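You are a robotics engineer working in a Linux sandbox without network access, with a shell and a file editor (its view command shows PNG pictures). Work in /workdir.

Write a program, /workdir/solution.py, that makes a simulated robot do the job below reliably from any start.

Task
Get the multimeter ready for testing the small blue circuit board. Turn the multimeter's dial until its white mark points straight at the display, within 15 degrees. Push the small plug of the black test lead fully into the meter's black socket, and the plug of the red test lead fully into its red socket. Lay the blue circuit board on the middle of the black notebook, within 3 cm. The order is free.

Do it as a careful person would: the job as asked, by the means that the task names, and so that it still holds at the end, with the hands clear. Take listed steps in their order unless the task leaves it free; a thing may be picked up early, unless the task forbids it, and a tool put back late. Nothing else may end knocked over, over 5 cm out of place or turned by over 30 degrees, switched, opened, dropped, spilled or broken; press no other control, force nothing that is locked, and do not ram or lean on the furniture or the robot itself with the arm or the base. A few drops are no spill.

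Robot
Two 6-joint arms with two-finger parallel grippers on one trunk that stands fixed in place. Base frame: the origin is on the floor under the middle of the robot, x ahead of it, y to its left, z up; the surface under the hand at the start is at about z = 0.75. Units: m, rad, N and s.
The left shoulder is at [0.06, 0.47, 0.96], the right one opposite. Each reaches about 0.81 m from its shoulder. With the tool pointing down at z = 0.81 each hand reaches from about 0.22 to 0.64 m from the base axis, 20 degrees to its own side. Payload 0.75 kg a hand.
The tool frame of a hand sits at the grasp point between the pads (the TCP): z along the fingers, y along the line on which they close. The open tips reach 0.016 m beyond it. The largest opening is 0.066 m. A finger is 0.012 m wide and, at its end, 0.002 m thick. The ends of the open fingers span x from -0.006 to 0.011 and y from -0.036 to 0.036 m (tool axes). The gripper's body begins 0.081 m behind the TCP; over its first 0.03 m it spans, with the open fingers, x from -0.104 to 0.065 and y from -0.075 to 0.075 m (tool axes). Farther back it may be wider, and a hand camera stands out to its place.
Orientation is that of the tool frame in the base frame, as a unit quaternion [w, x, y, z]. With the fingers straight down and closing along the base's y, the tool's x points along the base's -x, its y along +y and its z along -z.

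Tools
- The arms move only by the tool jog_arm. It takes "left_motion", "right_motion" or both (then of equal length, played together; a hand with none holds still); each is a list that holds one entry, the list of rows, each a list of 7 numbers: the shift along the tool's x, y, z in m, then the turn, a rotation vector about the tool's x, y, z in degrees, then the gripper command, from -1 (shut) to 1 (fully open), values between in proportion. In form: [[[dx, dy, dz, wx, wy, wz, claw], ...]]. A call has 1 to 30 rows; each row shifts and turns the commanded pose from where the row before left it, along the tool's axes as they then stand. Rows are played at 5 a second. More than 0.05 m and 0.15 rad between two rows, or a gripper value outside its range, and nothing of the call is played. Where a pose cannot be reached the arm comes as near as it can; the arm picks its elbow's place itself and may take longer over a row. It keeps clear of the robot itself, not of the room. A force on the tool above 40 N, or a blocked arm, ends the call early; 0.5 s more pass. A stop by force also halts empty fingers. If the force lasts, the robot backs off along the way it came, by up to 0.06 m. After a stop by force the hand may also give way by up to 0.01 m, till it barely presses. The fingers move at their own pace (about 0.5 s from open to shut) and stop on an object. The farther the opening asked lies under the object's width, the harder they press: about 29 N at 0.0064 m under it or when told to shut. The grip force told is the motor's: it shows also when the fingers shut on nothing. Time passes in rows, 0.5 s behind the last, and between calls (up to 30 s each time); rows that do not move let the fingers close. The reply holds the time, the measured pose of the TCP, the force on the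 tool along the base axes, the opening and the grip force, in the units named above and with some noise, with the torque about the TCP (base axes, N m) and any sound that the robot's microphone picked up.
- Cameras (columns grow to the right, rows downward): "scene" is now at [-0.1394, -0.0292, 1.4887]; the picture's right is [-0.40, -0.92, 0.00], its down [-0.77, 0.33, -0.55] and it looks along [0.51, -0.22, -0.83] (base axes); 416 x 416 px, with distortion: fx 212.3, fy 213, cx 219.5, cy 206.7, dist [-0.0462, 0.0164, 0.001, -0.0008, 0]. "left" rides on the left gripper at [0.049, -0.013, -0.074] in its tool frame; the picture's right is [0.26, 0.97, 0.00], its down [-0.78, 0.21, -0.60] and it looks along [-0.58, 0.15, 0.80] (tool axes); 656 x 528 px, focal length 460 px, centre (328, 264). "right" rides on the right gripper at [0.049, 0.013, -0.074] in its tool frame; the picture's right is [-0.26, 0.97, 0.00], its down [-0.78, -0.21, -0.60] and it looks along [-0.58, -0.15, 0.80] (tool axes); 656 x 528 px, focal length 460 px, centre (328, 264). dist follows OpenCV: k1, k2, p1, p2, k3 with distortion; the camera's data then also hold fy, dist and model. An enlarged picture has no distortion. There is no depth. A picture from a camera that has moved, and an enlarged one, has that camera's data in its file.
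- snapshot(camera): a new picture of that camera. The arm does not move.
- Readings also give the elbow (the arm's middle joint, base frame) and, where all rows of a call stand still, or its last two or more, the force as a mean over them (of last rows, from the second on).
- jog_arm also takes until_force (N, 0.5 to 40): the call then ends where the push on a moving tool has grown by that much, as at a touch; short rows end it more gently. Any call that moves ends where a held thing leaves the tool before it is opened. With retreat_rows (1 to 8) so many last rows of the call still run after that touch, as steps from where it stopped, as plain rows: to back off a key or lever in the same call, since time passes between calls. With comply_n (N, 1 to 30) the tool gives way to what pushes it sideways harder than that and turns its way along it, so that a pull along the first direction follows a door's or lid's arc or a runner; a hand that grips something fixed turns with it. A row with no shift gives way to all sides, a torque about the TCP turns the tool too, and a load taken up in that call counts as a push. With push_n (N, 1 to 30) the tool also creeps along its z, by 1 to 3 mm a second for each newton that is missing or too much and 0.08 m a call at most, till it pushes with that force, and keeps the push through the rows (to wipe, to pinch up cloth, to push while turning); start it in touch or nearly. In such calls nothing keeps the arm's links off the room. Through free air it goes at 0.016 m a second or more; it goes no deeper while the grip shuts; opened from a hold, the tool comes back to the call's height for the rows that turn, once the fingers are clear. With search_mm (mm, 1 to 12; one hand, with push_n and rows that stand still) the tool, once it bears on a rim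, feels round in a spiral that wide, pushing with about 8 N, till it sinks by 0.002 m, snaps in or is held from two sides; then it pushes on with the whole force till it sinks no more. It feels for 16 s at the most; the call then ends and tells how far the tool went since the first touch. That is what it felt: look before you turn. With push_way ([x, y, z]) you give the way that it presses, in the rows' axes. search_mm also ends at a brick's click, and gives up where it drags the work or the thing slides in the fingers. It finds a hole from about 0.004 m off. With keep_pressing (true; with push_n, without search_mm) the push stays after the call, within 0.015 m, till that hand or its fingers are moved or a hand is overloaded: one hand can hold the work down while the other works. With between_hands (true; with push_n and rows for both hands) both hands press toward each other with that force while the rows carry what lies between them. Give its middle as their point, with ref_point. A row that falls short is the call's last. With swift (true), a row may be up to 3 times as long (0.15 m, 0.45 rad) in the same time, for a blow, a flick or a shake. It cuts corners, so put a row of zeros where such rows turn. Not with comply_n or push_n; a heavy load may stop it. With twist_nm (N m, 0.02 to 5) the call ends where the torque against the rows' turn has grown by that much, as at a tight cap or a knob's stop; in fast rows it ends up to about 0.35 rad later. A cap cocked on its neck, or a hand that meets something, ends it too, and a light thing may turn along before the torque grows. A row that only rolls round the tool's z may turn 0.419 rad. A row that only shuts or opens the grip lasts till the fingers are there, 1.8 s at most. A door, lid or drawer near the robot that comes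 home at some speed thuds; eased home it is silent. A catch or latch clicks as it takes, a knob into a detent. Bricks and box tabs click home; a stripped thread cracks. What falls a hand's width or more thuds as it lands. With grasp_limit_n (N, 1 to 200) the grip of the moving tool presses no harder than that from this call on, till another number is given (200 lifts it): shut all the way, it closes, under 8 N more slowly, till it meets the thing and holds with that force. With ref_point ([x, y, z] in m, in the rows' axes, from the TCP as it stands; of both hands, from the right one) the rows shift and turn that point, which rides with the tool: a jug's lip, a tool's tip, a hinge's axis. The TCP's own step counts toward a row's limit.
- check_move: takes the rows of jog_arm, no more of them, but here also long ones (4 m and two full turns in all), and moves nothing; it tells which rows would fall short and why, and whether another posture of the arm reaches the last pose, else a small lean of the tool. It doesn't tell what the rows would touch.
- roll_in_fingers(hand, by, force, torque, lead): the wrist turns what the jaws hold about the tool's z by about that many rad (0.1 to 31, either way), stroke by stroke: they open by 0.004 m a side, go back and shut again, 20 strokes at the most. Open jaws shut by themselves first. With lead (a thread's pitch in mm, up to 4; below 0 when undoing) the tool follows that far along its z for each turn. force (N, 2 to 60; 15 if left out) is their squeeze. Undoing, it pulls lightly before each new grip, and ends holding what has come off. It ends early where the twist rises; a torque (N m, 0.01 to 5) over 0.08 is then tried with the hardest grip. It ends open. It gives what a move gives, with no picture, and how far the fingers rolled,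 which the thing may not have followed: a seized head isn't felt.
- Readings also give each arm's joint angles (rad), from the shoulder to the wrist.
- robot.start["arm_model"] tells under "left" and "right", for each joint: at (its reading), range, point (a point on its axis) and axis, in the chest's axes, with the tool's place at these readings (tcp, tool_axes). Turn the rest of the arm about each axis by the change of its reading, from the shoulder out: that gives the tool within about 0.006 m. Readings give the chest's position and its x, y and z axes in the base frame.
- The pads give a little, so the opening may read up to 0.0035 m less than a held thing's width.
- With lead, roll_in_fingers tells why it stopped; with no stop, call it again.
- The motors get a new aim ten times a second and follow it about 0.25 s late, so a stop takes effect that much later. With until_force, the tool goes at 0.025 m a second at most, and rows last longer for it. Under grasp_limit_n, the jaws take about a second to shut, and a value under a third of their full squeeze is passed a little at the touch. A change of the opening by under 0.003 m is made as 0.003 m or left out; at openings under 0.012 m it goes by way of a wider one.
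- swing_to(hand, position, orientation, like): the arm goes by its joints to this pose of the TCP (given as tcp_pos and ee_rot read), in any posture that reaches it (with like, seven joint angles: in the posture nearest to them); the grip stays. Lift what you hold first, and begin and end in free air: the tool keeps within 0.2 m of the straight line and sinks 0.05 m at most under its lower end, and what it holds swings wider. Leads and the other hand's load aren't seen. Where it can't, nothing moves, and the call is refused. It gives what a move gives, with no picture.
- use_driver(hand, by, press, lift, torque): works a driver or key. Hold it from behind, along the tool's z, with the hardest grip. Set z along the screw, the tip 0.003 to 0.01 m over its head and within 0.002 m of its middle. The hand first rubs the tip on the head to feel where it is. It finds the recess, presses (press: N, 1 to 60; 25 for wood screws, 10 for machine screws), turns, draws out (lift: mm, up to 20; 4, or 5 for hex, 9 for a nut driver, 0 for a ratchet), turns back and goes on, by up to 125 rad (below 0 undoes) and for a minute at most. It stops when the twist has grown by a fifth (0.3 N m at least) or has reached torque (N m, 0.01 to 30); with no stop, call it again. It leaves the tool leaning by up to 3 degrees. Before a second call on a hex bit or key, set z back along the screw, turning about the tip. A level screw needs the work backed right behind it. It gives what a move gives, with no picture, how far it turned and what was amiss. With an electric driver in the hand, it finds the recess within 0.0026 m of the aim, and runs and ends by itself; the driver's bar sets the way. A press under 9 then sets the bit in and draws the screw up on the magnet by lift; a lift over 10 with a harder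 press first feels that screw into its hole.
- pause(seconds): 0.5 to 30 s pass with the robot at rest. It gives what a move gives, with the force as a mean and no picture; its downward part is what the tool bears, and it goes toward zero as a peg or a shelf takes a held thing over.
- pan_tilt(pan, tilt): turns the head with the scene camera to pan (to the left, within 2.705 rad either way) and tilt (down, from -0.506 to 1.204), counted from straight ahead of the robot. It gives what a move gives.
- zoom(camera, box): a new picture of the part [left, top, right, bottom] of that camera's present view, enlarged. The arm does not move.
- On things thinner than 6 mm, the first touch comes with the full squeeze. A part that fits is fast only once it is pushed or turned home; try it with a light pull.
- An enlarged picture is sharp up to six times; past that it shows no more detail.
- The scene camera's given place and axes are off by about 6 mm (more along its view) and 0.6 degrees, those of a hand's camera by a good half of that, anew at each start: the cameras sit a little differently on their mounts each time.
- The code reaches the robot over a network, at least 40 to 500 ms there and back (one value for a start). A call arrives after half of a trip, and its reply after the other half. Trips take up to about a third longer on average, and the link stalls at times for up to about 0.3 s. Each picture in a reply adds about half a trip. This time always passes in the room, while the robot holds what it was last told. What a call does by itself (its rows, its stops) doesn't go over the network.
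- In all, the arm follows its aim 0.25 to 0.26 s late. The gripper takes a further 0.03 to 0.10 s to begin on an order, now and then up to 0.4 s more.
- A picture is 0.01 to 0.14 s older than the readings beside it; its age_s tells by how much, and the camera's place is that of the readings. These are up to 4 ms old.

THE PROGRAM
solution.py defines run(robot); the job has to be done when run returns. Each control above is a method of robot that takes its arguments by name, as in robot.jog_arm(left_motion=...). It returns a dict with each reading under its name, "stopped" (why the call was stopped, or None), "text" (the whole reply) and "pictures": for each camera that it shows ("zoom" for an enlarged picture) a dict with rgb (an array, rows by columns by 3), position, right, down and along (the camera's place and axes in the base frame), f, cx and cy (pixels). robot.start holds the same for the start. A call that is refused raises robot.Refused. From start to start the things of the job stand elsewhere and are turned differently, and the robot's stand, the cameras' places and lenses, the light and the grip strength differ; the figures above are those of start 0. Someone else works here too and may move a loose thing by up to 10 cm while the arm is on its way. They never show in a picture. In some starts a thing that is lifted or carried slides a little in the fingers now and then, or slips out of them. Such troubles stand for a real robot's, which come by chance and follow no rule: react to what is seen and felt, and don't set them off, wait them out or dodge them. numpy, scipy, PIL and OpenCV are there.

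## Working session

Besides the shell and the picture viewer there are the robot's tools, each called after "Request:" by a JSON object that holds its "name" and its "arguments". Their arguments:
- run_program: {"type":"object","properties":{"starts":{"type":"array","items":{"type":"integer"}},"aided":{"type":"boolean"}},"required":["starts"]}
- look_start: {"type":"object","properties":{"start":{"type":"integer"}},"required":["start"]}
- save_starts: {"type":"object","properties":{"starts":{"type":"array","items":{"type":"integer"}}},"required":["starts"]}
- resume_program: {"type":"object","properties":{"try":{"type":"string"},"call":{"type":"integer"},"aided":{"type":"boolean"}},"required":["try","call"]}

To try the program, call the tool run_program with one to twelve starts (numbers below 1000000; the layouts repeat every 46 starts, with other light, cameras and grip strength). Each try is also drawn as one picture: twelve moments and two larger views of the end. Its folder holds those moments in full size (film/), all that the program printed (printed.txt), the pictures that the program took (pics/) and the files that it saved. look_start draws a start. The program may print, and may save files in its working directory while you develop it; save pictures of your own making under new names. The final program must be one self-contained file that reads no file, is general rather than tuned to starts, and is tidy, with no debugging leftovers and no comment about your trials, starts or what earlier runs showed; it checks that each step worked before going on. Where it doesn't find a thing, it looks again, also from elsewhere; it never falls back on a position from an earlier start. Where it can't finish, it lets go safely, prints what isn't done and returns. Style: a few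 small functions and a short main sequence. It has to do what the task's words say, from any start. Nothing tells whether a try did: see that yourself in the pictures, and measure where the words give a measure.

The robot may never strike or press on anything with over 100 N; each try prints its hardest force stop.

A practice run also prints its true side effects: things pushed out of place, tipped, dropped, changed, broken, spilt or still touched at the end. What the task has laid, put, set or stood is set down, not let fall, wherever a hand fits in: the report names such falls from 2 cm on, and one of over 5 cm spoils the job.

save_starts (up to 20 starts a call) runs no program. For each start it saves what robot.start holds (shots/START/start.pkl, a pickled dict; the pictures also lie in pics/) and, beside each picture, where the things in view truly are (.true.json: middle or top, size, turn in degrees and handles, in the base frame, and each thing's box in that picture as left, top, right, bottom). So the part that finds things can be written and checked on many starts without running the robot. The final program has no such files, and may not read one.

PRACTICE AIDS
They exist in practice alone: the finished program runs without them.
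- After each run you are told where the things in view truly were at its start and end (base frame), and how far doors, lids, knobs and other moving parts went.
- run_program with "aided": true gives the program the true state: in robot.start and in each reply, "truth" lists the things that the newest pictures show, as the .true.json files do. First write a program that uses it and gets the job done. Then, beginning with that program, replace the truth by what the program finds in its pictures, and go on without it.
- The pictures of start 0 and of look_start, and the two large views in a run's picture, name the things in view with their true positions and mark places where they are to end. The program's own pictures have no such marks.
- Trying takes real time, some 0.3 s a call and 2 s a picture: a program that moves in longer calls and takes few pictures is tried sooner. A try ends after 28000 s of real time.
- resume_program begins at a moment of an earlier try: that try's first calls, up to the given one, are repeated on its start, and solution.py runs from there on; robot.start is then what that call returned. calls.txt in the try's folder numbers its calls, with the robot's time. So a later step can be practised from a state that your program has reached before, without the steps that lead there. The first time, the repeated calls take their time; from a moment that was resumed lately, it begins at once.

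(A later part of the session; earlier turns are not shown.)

```bash
cd /workdir && cat dev/geo.py dev/arm.py
```

```text
import re
from contextlib import suppress
from itertools import product

import cv2
import numpy as np
from scipy.ndimage import gaussian_filter1d
from scipy.optimize import least_squares
from scipy.spatial.transform import Rotation

MM = 0.001
DESK = 0.75
UP = np.array([0.0, 0.0, 1.0])
PLATE_EDGE, PLATE_TOP = 0.18, 0.83


class Trouble(Exception):
    """A step went wrong and may be tried again."""


def cheapest(options, lack):
    """Of tuples that begin with a cost, the rest of the cheapest."""
    options = sorted(options, key=lambda option: option[0])
    if not options:
        raise Trouble(lack)
    return options[0][1:]


def frame(origin=(0, 0, 0), axes=np.eye(3)):
    pose = np.eye(4)
    pose[:3, :3], pose[:3, 3] = axes, origin
    return pose


def turn(axis, degrees):
    return frame(axes=Rotation.from_euler(axis, degrees, degrees=True).as_matrix())


def level(origin, yaw=0.0):
    return frame(origin) @ turn("z", yaw)


def heading(pose):
    return np.degrees(np.arctan2(pose[1, 0], pose[0, 0]))


def inverse(pose):
    return np.linalg.inv(pose)


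def apply(pose, points):
    return np.asarray(points, float) @ pose[:3, :3].T + pose[:3, 3]


def nudged(pose, step):
    """The pose shifted by step[:3] and turned by step[3:], in its own axes."""
    return pose @ frame(step[:3], Rotation.from_rotvec(step[3:]).as_matrix())


def step_to(pose, goal):
    change = inverse(pose) @ goal
    return np.r_[change[:3, 3], Rotation.from_matrix(change[:3, :3]).as_rotvec()]


def wrap(degrees):
    return (degrees + 180) % 360 - 180


def norm(vector):
    return np.linalg.norm(vector, axis=-1)


def grid(*spans):
    return np.reshape(np.meshgrid(*[np.linspace(*span) for span in spans]), (len(spans), -1)).T


def raised(pose, height):
    return frame(height * UP) @ pose


def backed(pose, distance):
    return pose @ frame(-distance * UP)


def downward(yaw, tilt=0.0):
    """Tool axes with the fingers down, the camera facing along yaw, the tips tilted forward."""
    return turn("z", yaw) @ turn("y", 180 - tilt)


class View:
    """A picture with its camera."""

    def __init__(self, picture, shift=0.0):
        axes = np.column_stack([picture["right"], picture["down"], picture["along"]])
        self.pose = frame(picture["position"] + shift, Rotation.from_matrix(axes).as_matrix())
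        self.rgb = np.asarray(picture["rgb"], np.float32)
        self.f, self.centre = picture["f"], np.array([picture["cx"], picture["cy"]])
        self.size = np.array(self.rgb.shape[1::-1])

    def project(self, points):
        local = apply(inverse(self.pose), points)
        return self.centre + self.f * local[..., :2] / np.maximum(local[..., 2:], MM)

    def on_plane(self, pixels, plane):
        """Where the rays through these pixels meet a frame's plane z = 0, in that frame."""
        camera = inverse(plane) @ self.pose
        flat = (np.asarray(pixels) - self.centre) / self.f
        rays = np.concatenate([flat, np.ones_like(flat[..., :1])], -1) @ camera[:3, :3].T
        return camera[:3, 3] - rays * camera[2, 3] / rays[..., 2:]

    def plan(self, plane, half, pitch, hiders=()):
        """The plane z = 0 of a frame as seen from straight above, and where it is in view."""
        xs, ys = (np.arange(-round(h / pitch), round(h / pitch) + 1) * pitch for h in half)
        points = apply(plane, np.dstack([*np.meshgrid(xs, -ys), np.zeros((len(ys), len(xs)))]))
        pixels = self.project(points).astype(np.float32)
        blur = 0.4 * self.f * pitch / norm(plane[:3, 3] - self.pose[:3, 3])
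        source = cv2.GaussianBlur(self.rgb, (0, 0), max(blur, 0.3))
        image = cv2.remap(source, pixels, None, cv2.INTER_LINEAR, borderMode=cv2.BORDER_REPLICATE)
        free = np.ones(self.size[::-1], np.uint8)
        for part in hiders:
            cv2.fillConvexPoly(free, cv2.convexHull(np.int32(self.project(part))), 0)
        rays = self.pose[:3, 3] - points
        past_plate = points[..., 0] + rays[..., 0] * (PLATE_TOP - points[..., 2]) / rays[..., 2] > PLATE_EDGE
        return image, (cv2.remap(free, pixels, None, cv2.INTER_NEAREST) > 0) & past_plate


def plan_point(image, pixels, pitch):
    """Plan pixels (column, row) as points of the plan's frame."""
    flat = (np.asarray(pixels, float) - (np.array(image.shape[1::-1]) - 1) / 2) * [pitch, -pitch]
    return np.concatenate([flat, np.zeros_like(flat[..., :1])], -1)


JOINTS = [0, 1, 3, 4, 5, 6]
OPENING = 66 * MM
REACH = 0.59
TIP = np.array([2.8, 0.0, 16.0]) * MM
WRIST = np.array([0.0, 0.0, -0.2])
WIGGLE = np.array([0, 0, 0, 0, 0, 0.025])
SAG = np.array([0, -11, 2, 0, -4, -5]) * 0.001
FRICTION = np.array([2, 19.5, 4.5, 0, 0, 0]) * 0.001
STIFFNESS = np.array([43, 265, 227, 10, 37, 10.4])
HAND = np.vstack([grid((-0.104, 0.065, 9), (-0.075, 0.075, 8), (-0.081, -0.16, 3)),
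                  grid((0.03, 0.07, 3), (-0.03, 0.03, 3), (-0.058, 0, 1))])


def gap(points, blocks):
    """How near points come to any of the blocks (pose, half sizes); below zero inside one."""
    beyond = np.array([abs(apply(inverse(block), points)) - half for block, half in blocks])
    return np.min(norm(np.maximum(beyond, 0)) + np.minimum(beyond.max(-1), 0))


class Arm:
    """One arm. `aim` holds its commanded joint angles, `q` the measured ones; with `offsets`
    added these give `pose`, where the tool truly is."""

    def __init__(self, robot, name):
        self.robot, self.name = robot, name
        model = robot.start["arm_model"][name]
        chest = frame(robot.start["chest position"], np.transpose(robot.start["chest axes"]))
        self.zero = np.array(model["at"])[JOINTS]
        self.limits = np.array(model["range"])[JOINTS]
        self.points = apply(chest, np.array(model["point"])[JOINTS])
        axes = np.array(model["axis"])[JOINTS] @ chest[:3, :3].T
        self.axes = axes / norm(axes)[:, None]
        self.tool = chest @ frame(model["tcp"], Rotation.from_matrix(np.transpose(model["tool_axes"])).as_matrix())
        self.shoulder, self.sense = self.points[1], np.sign(self.axes[0, 2])
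        self.offsets, self.mount, self.calibrated = np.zeros(6), np.zeros(3), False
        self.sag = SAG.copy()
        self.claw, self.gripped_at, self.snapped = 1.0, None, False
        self.read(robot.start)
        self.aim = self.q
        self.lens = View(robot.start["pictures"][name])
        self.lens.pose = inverse(self.forward(self.q)[0]) @ self.lens.pose

    def read(self, reply):
        w, x, y, z = reply[self.name + "_ee_rot"]
        self.q = np.array(reply[self.name + "_joint angles"])[JOINTS]
        self.refine(frame(reply[self.name + "_tcp_pos"], Rotation.from_quat([x, y, z, w]).as_matrix()))
        self.width = reply[self.name + "_width"]
        self.reply = self.hear(reply)
        self.force = np.array(reply[self.name + "_ft_force"])  # dbg

    def hear(self, reply):
        """Notes whether a plug was last heard to snap in or to pop out, and passes the reply on."""
        for sound in re.findall(r"\b(snap|pop)\b", reply.get("text", "")):
            self.snapped = sound == "snap"
        trace("HEARD", [l for l in reply.get("text", "").split("\n") if "heard" in l]) if "heard" in reply.get("text", "") else 0
        return reply

    def refine(self, told):
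        """Brings the measured joint angles into line with a reading of the tool's pose."""
        pose, jacobian = self.forward(self.q)
        weights = np.array([4, 4, 4, 0.7, 0.7, 0.7]) * 3
        system = np.vstack([jacobian * weights[:, None], np.eye(6)])
        self.q = self.q + np.linalg.lstsq(system, np.r_[step_to(pose, told) * weights, np.zeros(6)], rcond=None)[0]

    def forward(self, q):
        """The tool's pose at these joint angles, and the Jacobian in the tool's axes."""
        pose, axes, points = np.eye(4), [], []
        for axis, point, angle in zip(self.axes, self.points, q - self.zero):
            axes.append(pose[:3, :3] @ axis)
            points.append(apply(pose, point))
            rotation = cv2.Rodrigues(axis * angle)[0]
            pose = pose @ frame(point - rotation @ point, rotation)
        pose = pose @ self.tool
        shifts = np.cross(axes, pose[:3, 3] - points)
        return pose, np.hstack([shifts @ pose[:3, :3], np.array(axes) @ pose[:3, :3]]).T

    def pose_at(self, q):
        return self.forward(q + self.offsets)[0]

    @property
    def pose(self):
        return self.pose_at(self.q)

    @property
    def fingers(self):
        return [apply(self.pose, part) for part in finger_parts(self.width)]

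    def bearing(self, point):
        out = point - self.shoulder
        return np.degrees(np.arctan2(out[1], out[0]))

    def slack(self, pose):
        """How much farther out the wrist could be."""
        return REACH - norm(apply(pose, WRIST) - self.shoulder)

    def strain(self, pose):
        """A cost for working with a stretched arm."""
        return max(1 - self.slack(pose) / 0.08, 0) ** 2

    def joints_for(self, goal, near=None):
        """Elbow-up joint readings for a pose, or None where it is out of reach."""
        if self.slack(goal) < -6 * MM:
            return None
        bearing = self.bearing(apply(goal, WRIST))
        q = np.radians([bearing * self.sense, 30, 70, 0, 75, wrap(bearing + 180 - heading(goal)) * self.sense])
        q = q if near is None else near + self.offsets
        for _ in range(30):
            pose, jacobian = self.forward(q)
            miss = step_to(pose, goal)
            if norm(miss) < 1e-5:
                q = q - self.offsets
                inside = (q > self.limits[:, 0] + 0.03) & (q < self.limits[:, 1] - 0.03)
                return q if inside.all() and q[4] > 0.25 else None
            q = q + np.clip(np.linalg.solve(jacobian, miss), -0.3, 0.3)
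        return None

    def reaches(self, pose, blocks, room=0.012):
        return self.slack(pose) > 0 and self.clearance(pose, blocks) > room and self.joints_for(pose) is not None

    def clearance(self, pose, blocks):
        """How near the hand's body and the forearm come to a block."""
        spread = grid((-0.04, 0.04, 2), (-0.04, 0.04, 2), (-0.04, 0, 1))
        forearm = np.linspace(apply(pose, WRIST), self.shoulder + 0.15 * UP, 12)[:, None] + spread
        return gap(np.vstack([apply(pose, HAND), *forearm]), blocks)

    def play(self, aims):
        """Sends joint angles as rows of steps, and tells whether all were played."""
        rows = []
        for aim in aims:
            step = step_to(self.forward(self.aim)[0], self.forward(aim)[0])
            for part in np.linspace(self.aim, aim, int(max(norm(step[:3]) / 0.04, norm(step[3:]) / 0.135)) + 2)[1:]:
                step = step_to(self.forward(self.aim)[0], self.forward(part)[0])
                rows.append([*step[:3].tolist(), *np.degrees(step[3:]).tolist(), float(self.claw)])
                self.aim = part
        for first in range(0, len(rows), 30):
            self.read(self.robot.jog_arm(**{self.name + "_motion": [rows[first:first + 30]]}))
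            note("jog", arm=self.name, aim=self.aim, q=self.q, force=self.force, torque=self.reply[self.name + "_ft_torque"], sag=self.sag.copy(), J=self.forward(self.q), line=len(LOG))
            if self.reply["stopped"]:
                trace("STOP", self.name, self.force, round(self.slack(self.pose), 3), self.reply["stopped"])
                self.aim = self.q
                return False
        return True

    def move(self, aims):
        """A stop is trouble, except near the end with a stretched arm, whose friction reads as a force."""
        if not self.play(aims):
            short = norm(self.pose[:3, 3] - self.pose_at(aims[-1])[:3, 3])
            if "force" not in self.reply["stopped"] or self.slack(self.pose) > 0.07 or short > 0.03:
                raise Trouble(f"the {self.name} arm was stopped: {self.reply['stopped']}")

    def solve(self, goal, near=None):
        q = self.joints_for(goal, near)
        if q is None:
            raise Trouble(f"a place is out of the {self.name} arm's reach")
        return q

    def between(self, start, end):
        """Joint angles from one set to another, with the tool on a straight line where it can be."""
        places = np.linspace(self.pose_at(start)[:3, 3], self.pose_at(end)[:3, 3], 11)
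        path = np.linspace(start, end, 11)
        straight = [self.joints_for(frame(place, self.pose_at(q)[:3, :3]), q) for q, place in zip(path, places)]
        return list(path if any(q is None for q in straight) else straight)[1:]

    def lifted(self, q, height):
        """Joint angles with the tool raised to a height: straight up, or else by the shoulder alone."""
        pose = self.pose_at(q)
        rise = max(height - pose[2, 3], 0)
        straight = self.joints_for(raised(pose, rise), q)
        return q - np.eye(6)[1] * rise / norm((pose[:3, 3] - self.shoulder)[:2]) if straight is None else straight

    def follow(self, path, pace=1.0):
        """Runs along a path through free air and comes to rest."""
        path = np.vstack([self.aim, path + self.sag])
        poses = [self.forward(q)[0] for q in path]
        steps = np.array([step_to(a, b) for a, b in zip(poses, poses[1:])])
        lengths = np.max([norm(steps[:, :3]) / 0.035, norm(steps[:, 3:]) / 0.13,
                          abs(np.diff(path, axis=0)[:, :3]).max(1) / 0.07], 0)
        stations = np.r_[0, np.cumsum(lengths)] / pace
        rows = np.linspace(0, stations[-1], int(stations[-1]) + 2)[1:]
        self.move([*np.column_stack([np.interp(rows, stations, angles) for angles in path.T]), *[path[-1]] * 3])
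        if np.any(abs(self.aim - self.q - SAG) > FRICTION + 0.03):
            with suppress(self.robot.Refused):
                self.swing(path[-1] - self.sag + SAG)
        self.sag[3:] = (self.aim - self.q)[3:]

    def swing(self, aim):
        """Commands joint angles outright, for where the sum of the steps has strayed from `aim`."""
        pose, lead = self.forward(aim)[0], self.aim - self.q
        orientation = np.roll(Rotation.from_matrix(pose[:3, :3]).as_quat(), 1)
        self.read(self.robot.swing_to(hand=self.name, position=pose[:3, 3].tolist(), orientation=orientation.tolist(),
                                      like=np.insert(aim, 2, 0).tolist()))
        self.aim, self.sag = self.q if self.reply["stopped"] else aim, SAG.copy()
        trace("SWING", self.name, np.round(lead * 1e3), np.round((self.aim - self.q) * 1e3), self.reply["stopped"])

    def travel(self, goal, blocks, pace=1.0):
        """Goes to a pose by the lowest way that keeps the hand and what it holds off the blocks."""
        end, below = self.solve(goal), np.vstack([finger_edges(self.width), TIP + [0, 0, 0.01]])
        for height in DESK + np.array([0.06, 0.09, 0.13, 0.2]):
            up, over = self.lifted(self.q, height), self.lifted(end, height)
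            across = self.between(up, over)
            poses = [self.pose_at(q) for q in across[:-1]]
            if min(min(self.clearance(pose, blocks), gap(apply(pose, below), blocks)) for pose in poses) > 12 * MM:
                break
        trace("  travel", self.name, round(height, 2), show(goal))
        self.follow(self.between(self.q, up) + across + self.between(over, end), pace)

    def rise(self, height):
        self.follow(self.between(self.q, self.lifted(self.q, self.pose[2, 3] + height + 8 * MM)), 0.4)

    def turn_joints(self, change):
        """A short exact move, in which each sticky joint's command leads it by its friction. The last
        rows roll the tool to and fro, as the motors take no notice of a very small step."""
        before, jacobian = self.q, self.forward(self.q)[1]
        lead = self.aim - self.q
        edge = self.sag + FRICTION * np.sign(change)
        start = self.q + np.where((abs(lead - edge) > FRICTION / 3) & (change != 0), edge, lead)
        aims = np.linspace(start, start + change, int(norm(jacobian[:3] @ change) / 0.008) + 2)
        self.move([*aims, aims[-1] + WIGGLE, aims[-1]])
        moved = (self.q - before) * np.sign(change) > 0.002
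        self.sag += 0.5 * moved * np.clip(self.aim - self.q - edge, -0.005, 0.005)
        self.sag[3:] = (self.aim - self.q)[3:]

    def glide(self, goal):
        self.turn_joints(self.solve(goal, self.q) - self.q)
        trace("   glide", np.round((apply(self.pose, TIP) - apply(goal, TIP)) * 1e3, 1), np.round((self.aim - self.q) * 1e3, 1))

    def nudge(self, point, target):
        """Brings a point of the tool to a target near by, with the shoulder and the smooth wrist joints."""
        miss = target - apply(self.pose, point)
        joints = [1, 3, 4] if abs(miss[2]) > 0.7 * MM else [3, 4]
        rates = np.array([apply(self.pose_at(self.q + 0.001 * np.eye(6)[k]), point) - apply(self.pose, point) for k in joints])
        self.turn_joints(np.linalg.lstsq(rates.T / 0.001, miss, rcond=None)[0] @ np.eye(6)[joints])
        trace("   nudge", np.round(miss * 1e3, 1), np.round((apply(self.pose, point) - target) * 1e3, 1), np.round((self.aim - self.q) * 1e3, 1))

    def settle(self, goal, tolerance=MM, point=TIP):
        if norm(step_to(self.pose, goal) / [0.008, 0.008, 0.008, 0.04, 0.04, 0.04]) > 1:
            self.glide(goal)
        if norm(apply(self.pose, point) - apply(goal, point)) > 0.014:
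            raise Trouble(f"something is in the {self.name} hand's way")
        for _ in range(4):
            if norm((apply(self.pose, point) - apply(goal, point)) * [1, 1, 0.5]) < tolerance:
                break
            self.nudge(point, apply(goal, point))

    def press(self, point, force, aims):
        """Plays joint angles with so much added that a point of the tool pushes with a force."""
        pose, jacobian = self.forward(self.q)
        force = force @ pose[:3, :3]
        return self.play(aims + np.r_[force, np.cross(point, force)] @ jacobian / STIFFNESS)

    def grip(self, width):
        self.claw = np.clip(2 * width / OPENING - 1, -1, 1)
        self.gripped_at, self.snapped = self.pose, False
        self.play([self.aim] * 3)

    def expect(self, least, most, thing):
        """Makes sure that the shut fingers hold something of a thing's width."""
        if not least < self.width < most:
            self.play([self.aim] * 5)
        if not least < self.width < most:
            raise Trouble(f"{thing} is not in the fingers")

    def release(self, width):
        """Opens to a width, draws the fingers up and clear, and opens them fully."""
        self.grip(width)
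        with suppress(Trouble):
            self.glide(backed(self.pose, 0.014))
        self.rise(0.016)
        self.grip(OPENING)

    def look(self, point=None, zoom=1.0):
        """A picture from the hand's camera, whole or enlarged round a point."""
        if point is None:
            picture = self.hear(spy(self.robot.snapshot(camera=self.name)))["pictures"][self.name]
        else:
            half = self.lens.size / zoom / 2
            middle = self.lens.project(apply(inverse(self.pose), point) - self.mount)
            middle = np.clip(middle, half, self.lens.size - half)
            corners = np.int32([*(middle - half), *(middle + half)]).tolist()
            picture = self.hear(spy(self.robot.zoom(camera=self.name, box=corners)))["pictures"]["zoom"]
        view = View(picture)
        self.refine(view.pose @ inverse(self.lens.pose))
        view.pose = self.pose @ frame(self.mount) @ self.lens.pose
        return view

    def viewpoints(self, target, blocks, distance, slant=28):
        """Reachable poses that show a target between the open fingertips, the steepest first."""
        ray = turn("y", -slant)[:3, 2] - [0, 9 * self.lens.pose[1, 3], 0]
        found = []
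        for lean, spin in product((-20, -5, 10, 25), (0, 55, -55, 110, -110)):
            axes = frame(target) @ downward(self.bearing(target), lean) @ turn("z", spin)
            for stretch in (1, 1.3, 1.6):
                pose = axes @ frame(-self.lens.pose[:3, 3] - ray * distance * stretch)
                if gap(apply(pose, np.vstack(finger_parts(OPENING))), blocks) > 0.03 and self.reaches(pose, blocks, 0.03):
                    found.append((axes[2, :3] @ ray + 0.001 * abs(spin) + self.strain(pose) / 5 + (stretch - 1) / 5, pose))
                    break
        return [pose for flatness, pose in sorted(found, key=lambda entry: entry[0]) if flatness < -0.4]

    def fit_mount(self, views):
        """Finds the camera's shift on its mount from the open fingertips in several pictures."""
        bright = np.log(np.max([view.rgb.mean(-1) for view in views], 0) + 25)
        tips = [np.vstack([part[:4], (part[:4] + part[4:]) / 2]) for part in finger_parts(OPENING)]
        roots = [np.vstack([0.55 * part[:4] + 0.45 * part[4:], part[4:]]) for part in finger_parts(OPENING)]
        fits = [fit_outline(self.lens, -bright, frame(start), tips, [0.01] * 3 + [0.001] * 3,
                            np.array([6, 4, 2, 1, 1]) * MM, roots)
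                for start in np.array([[0, 0, 0], [0, -4, 0], [0, 4, 0], [-4, 0, 0], [4, 0, 0]]) * MM]
        self.mount = -max(fits, key=lambda fit: fit[1])[0][:3, 3]
        trace("mount", self.name, np.round(self.mount * 1e3, 1), np.round([f[1] for f in fits], 2))

    def fit_offsets(self, sights, meter):
        """Fits the joints' offsets so that all sights (q, meter from the camera's mount) show one
        level meter near the given one. Gives that meter."""
        def misses(x):
            pose = meter @ level([*x[6:8], 0], np.degrees(x[8]))
            steps = [step_to(pose, self.forward(q + x[:6])[0] @ frame(self.mount) @ seen) for q, seen in sights]
            prior = x / [0.03, 0.01, 0.015, 0.05, 0.05, 0.05, 0.008, 0.008, 1]
            return np.r_[np.ravel(np.divide(steps, [0.7 * MM] * 3 + [0.006] * 3)), prior]

        fit = least_squares(misses, np.r_[self.offsets, np.zeros(3)], loss="soft_l1", f_scale=2, x_scale=0.01)
        trace("offsets", np.round(fit.x * 1e3, 1), np.round(abs(fit.fun[:-9]).reshape(-1, 6).max(1), 1))
        self.offsets = fit.x[:6]
        return meter @ level([*fit.x[6:8], 0], np.degrees(fit.x[8])), abs(fit.fun).max()
```

```bash
cd /workdir && cat dev/meter.py dev/shape.py dev/plug.py dev/held.py
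```

```text
FACE_Z = DESK + 26 * MM
FACE_HALF = (34 * MM, 68 * MM)
FACE_PITCH = 0.25 * MM
BAR_TOP = 11 * MM
STEADY = (0.003, 0.003, 0.001, 0.007, 0.007, 0.02)
SOCKETS = {"red": np.array([14, -34, 0.7]) * MM, "black": np.array([14, -48, 0.7]) * MM}
# What is printed on the meter: word, left, right, foot and top in tenths of a mm from the dial's axis.
WORDS = [("Corvitap", -221, -59, 586, 622), ("MX", 151, 221, 587, 621), ("CONT", -40, 41, 232, 254),
         ("20V", -206, -137, 159, 185), ("200", 132, 185, 162, 183), ("2V", -266, -220, 16, 42),
         ("20k", 203, 254, 19, 40), ("OFF", -208, -132, -185, -158), ("DIODE", 132, 211, -181, -162),
         ("250", -273, -211, -337, -310), ("V", -201, -173, -337, -310), ("MAX", -165, -82, -337, -310),
         ("V", -49, -20, -344, -313), ("DIGITAL", -241, -118, -422, -401), ("COM", -54, 35, -476, -450),
         ("MULTIMETER", -282, -74, -460, -437), ("2000", -275, -207, -496, -474), ("COUNT", -196, -82, -496, -474)]


def arc(x, y, radius, first=0, last=360):
    angles = np.radians(np.linspace(first, last, 40))
    return np.column_stack([x + radius * np.cos(angles), y + radius * np.sin(angles)])


def meter_sketch(half, pitch):
    """A drawing of the meter's face from straight above, in grey."""
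    image = np.full((2001, 2001), 160, np.uint8)

    def line(points, grey=200, width=0.75):
        pixels = [np.int32(np.round(np.multiply(points, [10, -10]) + 1000))]
        cv2.polylines(image, pixels, False, grey, round(width * 10)) if width else cv2.fillPoly(image, pixels, grey)

    def box(left, low, right, high):
        return [(left, low), (right, low), (right, high), (left, high), (left, low)]

    line(box(-33.3, -57.8, 33.3, 65.7), 62, 0)
    line(box(-24.5, 36.4, 24.5, 56.3), 160, 0)
    line(box(-29.4, -25.3, 29.4, 30.2))
    line([(20, -32.8), (25.5, -32.8), (25.5, -46.4), (20, -46.4)])
    for first, last in [(121, 193), (77, 103), (-13, 59), (-58, -32)]:
        line(arc(0, 0, 19.7, first, last), 170, 0.6)
    for angle in range(-45, 226, 45):
        line([arc(0, 0, radius, angle)[0] for radius in (17.2, 19)], 200, 1.0)
    for x, y, radius, grey in [(14, -34, 5.1, 100), (14, -34, 2.2, 10), (14, -48, 2.2, 10)]:
        line(arc(x, y, radius), grey, 0)
    for word, left, right, low, high in WORDS:
        text = cv2.putText(np.zeros((200, 1200), np.uint8), word, (20, 150), cv2.FONT_HERSHEY_SIMPLEX, 4, 150, 19)
        x, y, width, height = cv2.boundingRect(text)
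        place = image[1000 - high:1000 - low, 1000 + left:1000 + right]
        place += cv2.resize(text[y:y + height, x:x + width], place.shape[::-1], interpolation=cv2.INTER_AREA)
    above = View(dict(rgb=np.dstack([image] * 3), position=UP, right=[1, 0, 0], down=[0, -1, 0], along=-UP,
                      f=10000, cx=1000, cy=1000))
    return above.plan(np.eye(4), half, pitch)[0]


def detail(image, pitch, size):
    """Log brightness without what is wider than size."""
    grey = np.log(image.mean(-1) + 25)
    return grey - cv2.GaussianBlur(grey, (0, 0), size / pitch)


def subpixel_peak(scores):
    _, top, _, (x, y) = cv2.minMaxLoc(scores)
    if not (0 < x < scores.shape[1] - 1 and 0 < y < scores.shape[0] - 1):
        return 0.0, np.zeros(2)
    cuts = np.array([scores[y, x - 1:x + 2], scores[y - 1:y + 2, x]])
    bend = np.minimum(cuts[:, 0] - 2 * cuts[:, 1] + cuts[:, 2], -1e-6)
    return top, [x, y] + (cuts[:, 0] - cuts[:, 2]) / (2 * bend) - (len(scores) - 1) / 2


class Face:
    """The meter's face as a pattern of patches by which its pose is found in a picture."""

    PATCH = 16

    def __init__(self):
        self.pattern = detail(meter_sketch(FACE_HALF, FACE_PITCH), FACE_PITCH, 2 * MM)
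        spots = plan_point(self.pattern, np.dstack(np.indices(self.pattern.shape)[::-1]), FACE_PITCH) / MM
        mask = (norm(spots) > 20) & (abs(spots[..., 0]) < 30.5) & (abs(spots[..., 1] - 4) < 58)
        corners = cv2.goodFeaturesToTrack(self.pattern, 120, 0.02, 12, mask=np.uint8(mask), blockSize=13)
        self.corners = np.int32(corners[:, 0])
        self.points = plan_point(self.pattern, self.corners, FACE_PITCH)

    def matches(self, view, pose, reach):
        """Points of the face and the pixels at which the view shows them."""
        pad = round(reach / FACE_PITCH) + self.PATCH
        image, seen = view.plan(pose, np.add(FACE_HALF, pad * FACE_PITCH), FACE_PITCH)
        now = detail(image, FACE_PITCH, 2 * MM)
        pairs = []
        for corner in self.corners:
            x, y = corner
            patch = cv2.getRectSubPix(self.pattern, (2 * self.PATCH + 1,) * 2, (float(x), float(y)))
            window = now[y:y + 2 * pad + 1, x:x + 2 * pad + 1]
            score, shift = subpixel_peak(cv2.matchTemplate(window, patch, cv2.TM_CCOEFF_NORMED))
            if score > 0.62 and seen[int(y + pad + shift[1]), int(x + pad + shift[0])]:
                pairs.append([corner, corner + shift])
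        points = plan_point(self.pattern, np.reshape(pairs, (-1, 2, 2)), FACE_PITCH)
        return points[:, 0], view.project(apply(pose, points[:, 1]))

    def track(self, view, pose, spread=(0.1, 0.1, 0.1, 0.3, 0.3, 0.3)):
        """The face's pose in the view, from a guess, and the number of patches that agree."""
        guess, agree = pose, 0
        for reach in np.array([6, 3, 1.5, 1]) * MM:
            points, pixels = self.matches(view, pose, reach)
            if len(points) < 5:
                return guess, 0
            scale = norm(pose[:3, 3] - view.pose[:3, 3]) / view.f

            def misses(step):
                moved = nudged(pose, step)
                prior = step_to(guess, moved) / spread
                return np.r_[(view.project(apply(moved, points)) - pixels).ravel() * scale / (reach / 6), prior]

            fit = least_squares(misses, np.zeros(6), loss="cauchy", x_scale=[1, 1, 1, 20, 20, 20])
            pose = nudged(pose, fit.x)
            agree = np.sum(norm(view.project(apply(pose, points)) - pixels) * scale < 0.35 * MM)
        return pose, agree


def spot_meter(view, guess, reach, yaws, heights=(0,)):
    """Score and pose of the best likeness of the meter's face within reach of a guess."""
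    def features(image):
        return np.tanh(4 * detail(cv2.GaussianBlur(image, (0, 0), 0.8), MM, 3 * MM))

    template, found = features(meter_sketch((0.05, 0.08), MM))[15:-15, 18:-18], []
    template -= template.mean()
    energy = np.sum(template ** 2)
    for plane in (raised(guess, height) for height in heights):
        image, seen = view.plan(plane, (reach + 0.075,) * 2, MM)
        image = features(image) * seen
        for yaw in yaws:
            matrix = cv2.getRotationMatrix2D((np.array(image.shape) - 1) / 2, -float(yaw), 1)
            turned = cv2.warpAffine(image, matrix, image.shape)
            spread = cv2.boxFilter(turned ** 2, -1, template.shape[::-1], normalize=False)[65:-65, 32:-32]
            scores = cv2.matchTemplate(turned, template, cv2.TM_CCORR) / np.sqrt((spread + 0.1 * energy) * energy)
            _, score, _, pixel = cv2.minMaxLoc(scores)
            found.append((score, plane @ turn("z", yaw) @ frame(plan_point(scores, pixel, MM))))
    return max(found, key=lambda entry: entry[0])


def mark_direction(view, meter):
    """The yaw of the dial's white mark in the meter's frame, or None where it does not show."""
    yaws = np.arange(360)
    spots = grid((9 * MM, 14.5 * MM, 12), (-2 * MM, 2 * MM, 3), (BAR_TOP, BAR_TOP, 1))
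    pixels = np.float32([view.project(apply(meter @ turn("z", yaw), spots)) for yaw in yaws])
    shade = cv2.remap(np.log(view.rgb.min(-1) + 25), pixels, None, cv2.INTER_LINEAR).reshape(-1, 3, 12)
    stripe = np.percentile(shade[:, 1] - np.maximum(shade[:, 0], shade[:, 2]), 25, axis=1)
    stripe = gaussian_filter1d(stripe, 2, mode="wrap")
    trace("mark", np.argmax(stripe), round(stripe.max(), 2))
    return np.argmax(stripe) if stripe.max() > 0.15 else None


def ring(radius, level, axis=2, lift=0.0):
    """A circle round the z axis (or, raised by lift, round the x axis), given in mm."""
    x, y = arc(0, 0, radius, 0, 351).T
    points = [x, y, 0 * x + level] if axis == 2 else [0 * x + level, x, y + lift]
    return np.column_stack(points) * MM


def finger_parts(width):
    """The two fingers as convex point sets in the tool's frame."""
    half = width / MM / 2 + 1
    slices = [(-2.3, 7.9, 2.0, 16), (-11.0, 17.9, 18.0, -29)]
    finger = np.array([[x, half + y, z] for front, back, thick, z in slices
                       for x in (front, back) for y in (0, thick)]) * MM
    return [finger * [1, -1, 1], finger]


def finger_edges(width):
    """Points along the fingers' edges, from their tips to the gripper's body."""
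    shares = np.r_[0:0.3:6j, 0.5:2.1:6j][:, None, None]
    return np.vstack([*np.vstack([part[:4] + shares * (part[4:] - part[:4]) for part in finger_parts(width)])])


def hull_of(view, points):
    pixels = view.project(points)
    order = cv2.convexHull(np.float32(pixels), returnPoints=False).ravel()
    return np.r_[order, order[0]], pixels


def covered(view, parts, pixels, margin=0.0):
    """Which pixels lie within the outline of one of the convex parts."""
    inside = np.zeros(pixels.shape[:-1], bool)
    for part in parts:
        order, corners = hull_of(view, part)
        edges = np.diff(corners[order], axis=0)
        normals = edges[:, ::-1] * [1, -1] / (norm(edges)[:, None] + 1e-9)
        inside |= (pixels @ normals.T - np.sum(corners[order[:-1]] * normals, 1)).max(-1) < margin
    return inside


def outline(view, pose, parts, hiders=(), count=60):
    """Points of a body that form its outline in a view, and the outward normals there."""
    placed = [apply(pose, part) for part in parts]
    points, normals = [], []
    for k, part in enumerate(parts):
        order, corners = hull_of(view, placed[k])
        edges = np.diff(corners[order], axis=0)
        lengths = np.r_[0, np.cumsum(norm(edges))]
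        stations = (np.arange(count) + 0.5) / count * lengths[-1]
        edge = edges[np.searchsorted(lengths, stations) - 1]
        on = np.column_stack([np.interp(stations, lengths, column) for column in part[order].T])
        pixels = view.project(apply(pose, on))
        free = ~covered(view, placed[:k] + placed[k + 1:], pixels, 1) & ~covered(view, hiders, pixels, 3)
        free &= ((pixels > 2) & (pixels < view.size - 3)).all(1)
        points.append(on[free])
        normals.append((edge[:, ::-1] * [1, -1] / norm(edge)[:, None])[free])
    return np.vstack(points), np.vstack(normals)


def edges_near(shade, pixels, normals, reach):
    """How far along each normal the shade falls off most steeply, and by how much."""
    along = np.linspace(-reach, reach, 41)
    spots = np.float32(pixels[:, None] + normals[:, None] * along[:, None])
    profile = cv2.remap(shade, spots, None, cv2.INTER_LINEAR, borderMode=cv2.BORDER_REPLICATE)
    fall = -gaussian_filter1d(profile, 1.5, order=1, mode="nearest") * 3.8
    peak = np.argmax(fall * np.exp(-0.5 * (along / reach) ** 2), 1).clip(1, 39)
    low, top, high = (fall[range(len(peak)), peak + k] for k in (-1, 0, 1))
    fine = np.clip((low - high) / (2 * np.minimum(low - 2 * top + high, -1e-6)), -1, 1)
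    return along[peak] + fine * reach / 20, np.clip(top, 0, None)


def fit_outline(view, shade, guess, parts, spread, reaches, hiders=()):
    """Moves a body from its guessed pose, by about `spread` at most, till its outline lies on the
    edges of `shade` (1 on the body, 0 off it). Gives the pose and the share of outline that fits."""
    pose = guess
    scale = view.f / norm(apply(guess, parts[0][0]) - view.pose[:3, 3])
    for reach in np.multiply(reaches, scale):
        points, normals = outline(view, pose, parts, hiders)
        if len(points) < 10:
            return guess, 0.0
        pixels = view.project(apply(pose, points))
        smooth = cv2.GaussianBlur(shade, (0, 0), max(0.6, reach / 20))
        shifts, strength = edges_near(smooth, pixels, normals, max(reach, 5))
        weight = np.clip(strength / 0.25 - 0.3, 0, 1)

        def off(step):
            return np.sum((view.project(apply(nudged(pose, step), points)) - pixels) * normals, 1) - shifts

        def misses(step):
            soft = np.arcsinh(off(step) / (reach / 8)) * weight
            return np.r_[soft, step_to(guess, nudged(pose, step)) / spread]

        step = least_squares(misses, np.zeros(6), x_scale=np.array(spread), max_nfev=15).x
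        fits = np.mean((abs(off(step)) < max(0.25 * MM * scale, 1.2)) * weight)
        pose = nudged(pose, step)
    return pose, fits


def block(length, width, height):
    return grid((-length / 2, length / 2, 2), (-width / 2, width / 2, 2), (0, height, 2)) * MM


CAP = [ring(4.04, 14.95), ring(4.5, 14.38)]
PLUG = [np.vstack([ring(4.04, 0), ring(4.5, 0.57), *CAP]),
        np.vstack([ring(3.89, 2, 0, 10.5), ring(3.53, 11.95, 0, 10.5), ring(2.36, 17.8, 0, 10.5)])]
BOARD = [block(42, 32, 2)]
NOTEBOOK = [block(155, 210, 13)]
COVER = DESK + 13 * MM


def shade_of(rgb, colour):
    """1 where a picture has the colour, 0 where it has not."""
    red, green, blue = np.moveaxis(cv2.GaussianBlur(rgb, (0, 0), 0.6) + 12, -1, 0)
    redness = np.clip(((red - green) / (red + green) - 0.13) / 0.2, 0, 1)
    blueness = np.clip(((blue - red) / (blue + red) - 0.05) / 0.15, 0, 1) * np.clip((blue - green) / 15, 0, 1)
    greenness = np.clip(((green - red) / (green + red) - 0.17) / 0.15, 0, 1)
    brightness = red / np.percentile(red, 85)
    return {"red": redness, "blue": blueness,
            "black": np.clip((0.62 - brightness) / 0.3, 0, 1) * (1 - redness) * (1 - greenness),
            "dark": np.clip((0.85 - brightness) / 0.3, 0, 1) * (1 - redness) * (1 - blueness)}[colour]


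def spot_body(view, colour, guess, parts, turns, reach, pitch, hiders=()):
    """Score and pose of the best likeness of a body's silhouette within reach of a guess."""
    plane = frame(guess[:3, 3])
    shadows = [[view.on_plane(view.project(apply(guess @ turned, part)), plane)[:, :2] for part in parts]
               for turned in turns]
    side = int(max(abs(shadow).max() for shadow in sum(shadows, [])) / pitch) + 6
    image, seen = view.plan(plane, (reach + side * pitch,) * 2, pitch, hiders)
    shade = np.where(seen, shade_of(image, colour), 0.4).astype(np.float32)
    found = []
    for turned, shadow in zip(turns, shadows):
        mask = np.zeros((2 * side + 1,) * 2, np.uint8)
        for points in shadow:
            cv2.fillConvexPoly(mask, cv2.convexHull(np.int32((points * [1, -1] / pitch + side) * 16)), 1, shift=4)
        rim = cv2.dilate(mask, cv2.getStructuringElement(cv2.MORPH_ELLIPSE, (11, 11))) - mask
        scores = cv2.matchTemplate(shade, np.float32(mask / mask.sum() - rim / rim.sum()), cv2.TM_CCORR)
        _, score, _, pixel = cv2.minMaxLoc(scores)
        found.append((score, frame(plan_point(scores, pixel, pitch)) @ guess @ turned))
    return max(found, key=lambda entry: entry[0])


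def yawed(step, last=360):
    return [turn("z", yaw) for yaw in range(0, last, step)]


def plug_likenesses(view, colour, hiders=()):
    """What looks like a plug in a wide view of the desk, as scores and poses."""
    plane = frame([0.34, 0, DESK + 8 * MM])
    image, seen = view.plan(plane, (0.2, 0.4), MM, hiders)
    shade = shade_of(image, colour) * seen
    blobs = cv2.GaussianBlur(shade, (0, 0), 3.5) - cv2.GaussianBlur(shade, (0, 0), 14)
    rows, columns = np.nonzero((blobs == cv2.dilate(blobs, np.ones((15, 15)))) & (blobs > 0.25))
    places = apply(plane, plan_point(image, np.column_stack([columns, rows]), MM)) - 8 * MM * UP
    return [spot_body(view, colour, frame(place), PLUG, yawed(20), 12 * MM, 0.7 * MM, hiders) for place in places]


def edge_field(view, point):
    """Strength and doubled direction of a picture's edges, faint ones too, and the pixels a mm at a point."""
    scale = MM * view.f / norm(point - view.pose[:3, 3])
    smooth = cv2.GaussianBlur(np.sqrt(view.rgb + 4), (0, 0), max(0.1 * scale, 0.8))
    down, right = np.gradient(smooth * scale, axis=(0, 1))
    field = np.sum((right + 1j * down) ** 2, -1)
    field /= cv2.GaussianBlur(abs(field), (0, 0), 0.3 * scale) + 1.0
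    return np.float32(np.dstack([field.real, field.imag])), scale


PIN = np.vstack([ring(1.87, 0), ring(1.87, -10.3)])
NECK = np.array([0, 0, 11 * MM])
CORE = np.vstack([grid((-2, 2, 3), (0, 0, 1), (2, 11, 4)), grid((6, 15, 4), (-1.5, 1.5, 2), (10.5, 10.5, 1))]) * MM


def plug_edges(view, plug, parts, hiders=()):
    """Points and doubled normals of the plug's outline, and of its cap's rims as far as they face the camera."""
    camera = apply(inverse(plug), view.pose[:3, 3])
    count = int(np.clip(90 * camera[2] / norm(camera), 4, 40))
    layers = [outline(view, plug, *layer) for layer in [(parts, hiders), (CAP[:1], (), count), (CAP, (), count)]]
    points, normals = (np.vstack(each) for each in zip(*layers))
    return points, np.column_stack([normals[:, 0] ** 2 - normals[:, 1] ** 2, 2 * normals[:, 0] * normals[:, 1]])


def fit_plug(view, guess, parts, hiders, spread):
    """The mean edge strength and the pose, within about `spread` of a guess, at which the plug's
    outlines lie best along edges, whatever is behind it."""
    neck, random = guess @ frame(NECK), np.random.default_rng(0)
    field, scale = edge_field(view, neck[:3, 3])
    mean, cover, plug = np.zeros(6), np.diag(np.square(spread)), guess
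    for blur in np.geomspace(0.18, 0.05, 13):
        points, doubled = plug_edges(view, plug, parts, hiders)
        if len(points) < 30:
            return 0.0, guess
        steps = random.multivariate_normal(mean, cover, 2500)
        moved = (points - NECK) @ Rotation.from_rotvec(-steps[:, 3:]).as_matrix() + steps[:, None, :3]
        pixels = np.float32(view.project(apply(neck, moved)))
        found = cv2.remap(cv2.GaussianBlur(field, (0, 0), blur * scale), pixels, None, cv2.INTER_LINEAR)
        scores = np.mean(np.sum(found * doubled, -1), 1)
        best = steps[np.argsort(0.004 * norm(steps / spread) ** 2 - scores)[:30]]
        mean, cover = best.mean(0), 2.8 * np.cov(best.T)
        plug = nudged(neck, mean) @ frame(-NECK)
    return scores.max(), plug


def stances(place):
    """The poses in which a plug may rest on a level place, in groups: upright, leaning, lying, overturned."""
    def resting(yaw, pitch, roll):
        pose = turn("z", yaw) @ turn("y", pitch) @ turn("x", roll)
        return frame(place - apply(pose, NECK) * [1, 1, 0] - apply(pose, PLUG[0])[:, 2].min() * UP) @ pose

    groups = [(0, 0)], [(26, 0), (0, -35), (0, 35)], product([0], (-90, -65, 65, 90)), product([0], (-150, -120, 120, 150))
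    return [[resting(yaw, *lean) for lean, yaw in product(leans, range(0, 360, 10))] for leans in groups]


def search_plug(view, colour, guesses, reach, hiders):
    """The best score and pose of a plug that differs from one of the guesses by a shift within reach."""
    field, scale = edge_field(view, guesses[0][:3, 3])
    shade = np.float32(shade_of(view.rgb, colour))
    near = cv2.dilate(shade, np.ones((int(2 * scale) | 1,) * 2))
    hidden = covered(view, hiders, np.dstack(np.indices(near.shape)[::-1]), scale / 2)
    field = cv2.GaussianBlur(field * (near * ~hidden)[..., None], (0, 0), 0.4 * scale)
    shade[hidden] = 0.9

    def sample(image, pose, points, shifts=np.zeros((1, 2))):
        pixels = np.float32(view.project(apply(pose, points)) + shifts[:, None])
        return cv2.remap(image, pixels, None, cv2.INTER_LINEAR)

    shifts, found = grid(*[(-reach, reach, int(reach / (0.3 * MM)))] * 2) * scale / MM, []
    for guess in guesses:
        points, doubled = plug_edges(view, guess, PLUG)
        if len(points) < 30:
            continue
        scores = np.mean(np.sum(sample(field, guess, points[::2], shifts) * doubled[::2], -1), 1)
        scores *= 1 + sample(shade, guess, CORE, shifts).mean(1)
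        neck = apply(guess, NECK)
        way = view.on_plane(view.project(neck) + shifts[np.argmax(scores)], frame(neck))
        found.append((scores.max(), frame(way) @ guess))
    found = sorted(found, key=lambda entry: -entry[0])[:4]
    fits = [fit_plug(view, pose, PLUG + [PIN] * int(lies(pose)), hiders, [MM, MM, MM, 0.12, 0.12, 0.08]) for _, pose in found]
    fits = [(score * (1 + 3 * sample(shade, pose, CORE).mean()) / 4, pose) for score, pose in fits]
    return max(fits, key=lambda fit: fit[0], default=(0.0, guesses[0]))
```

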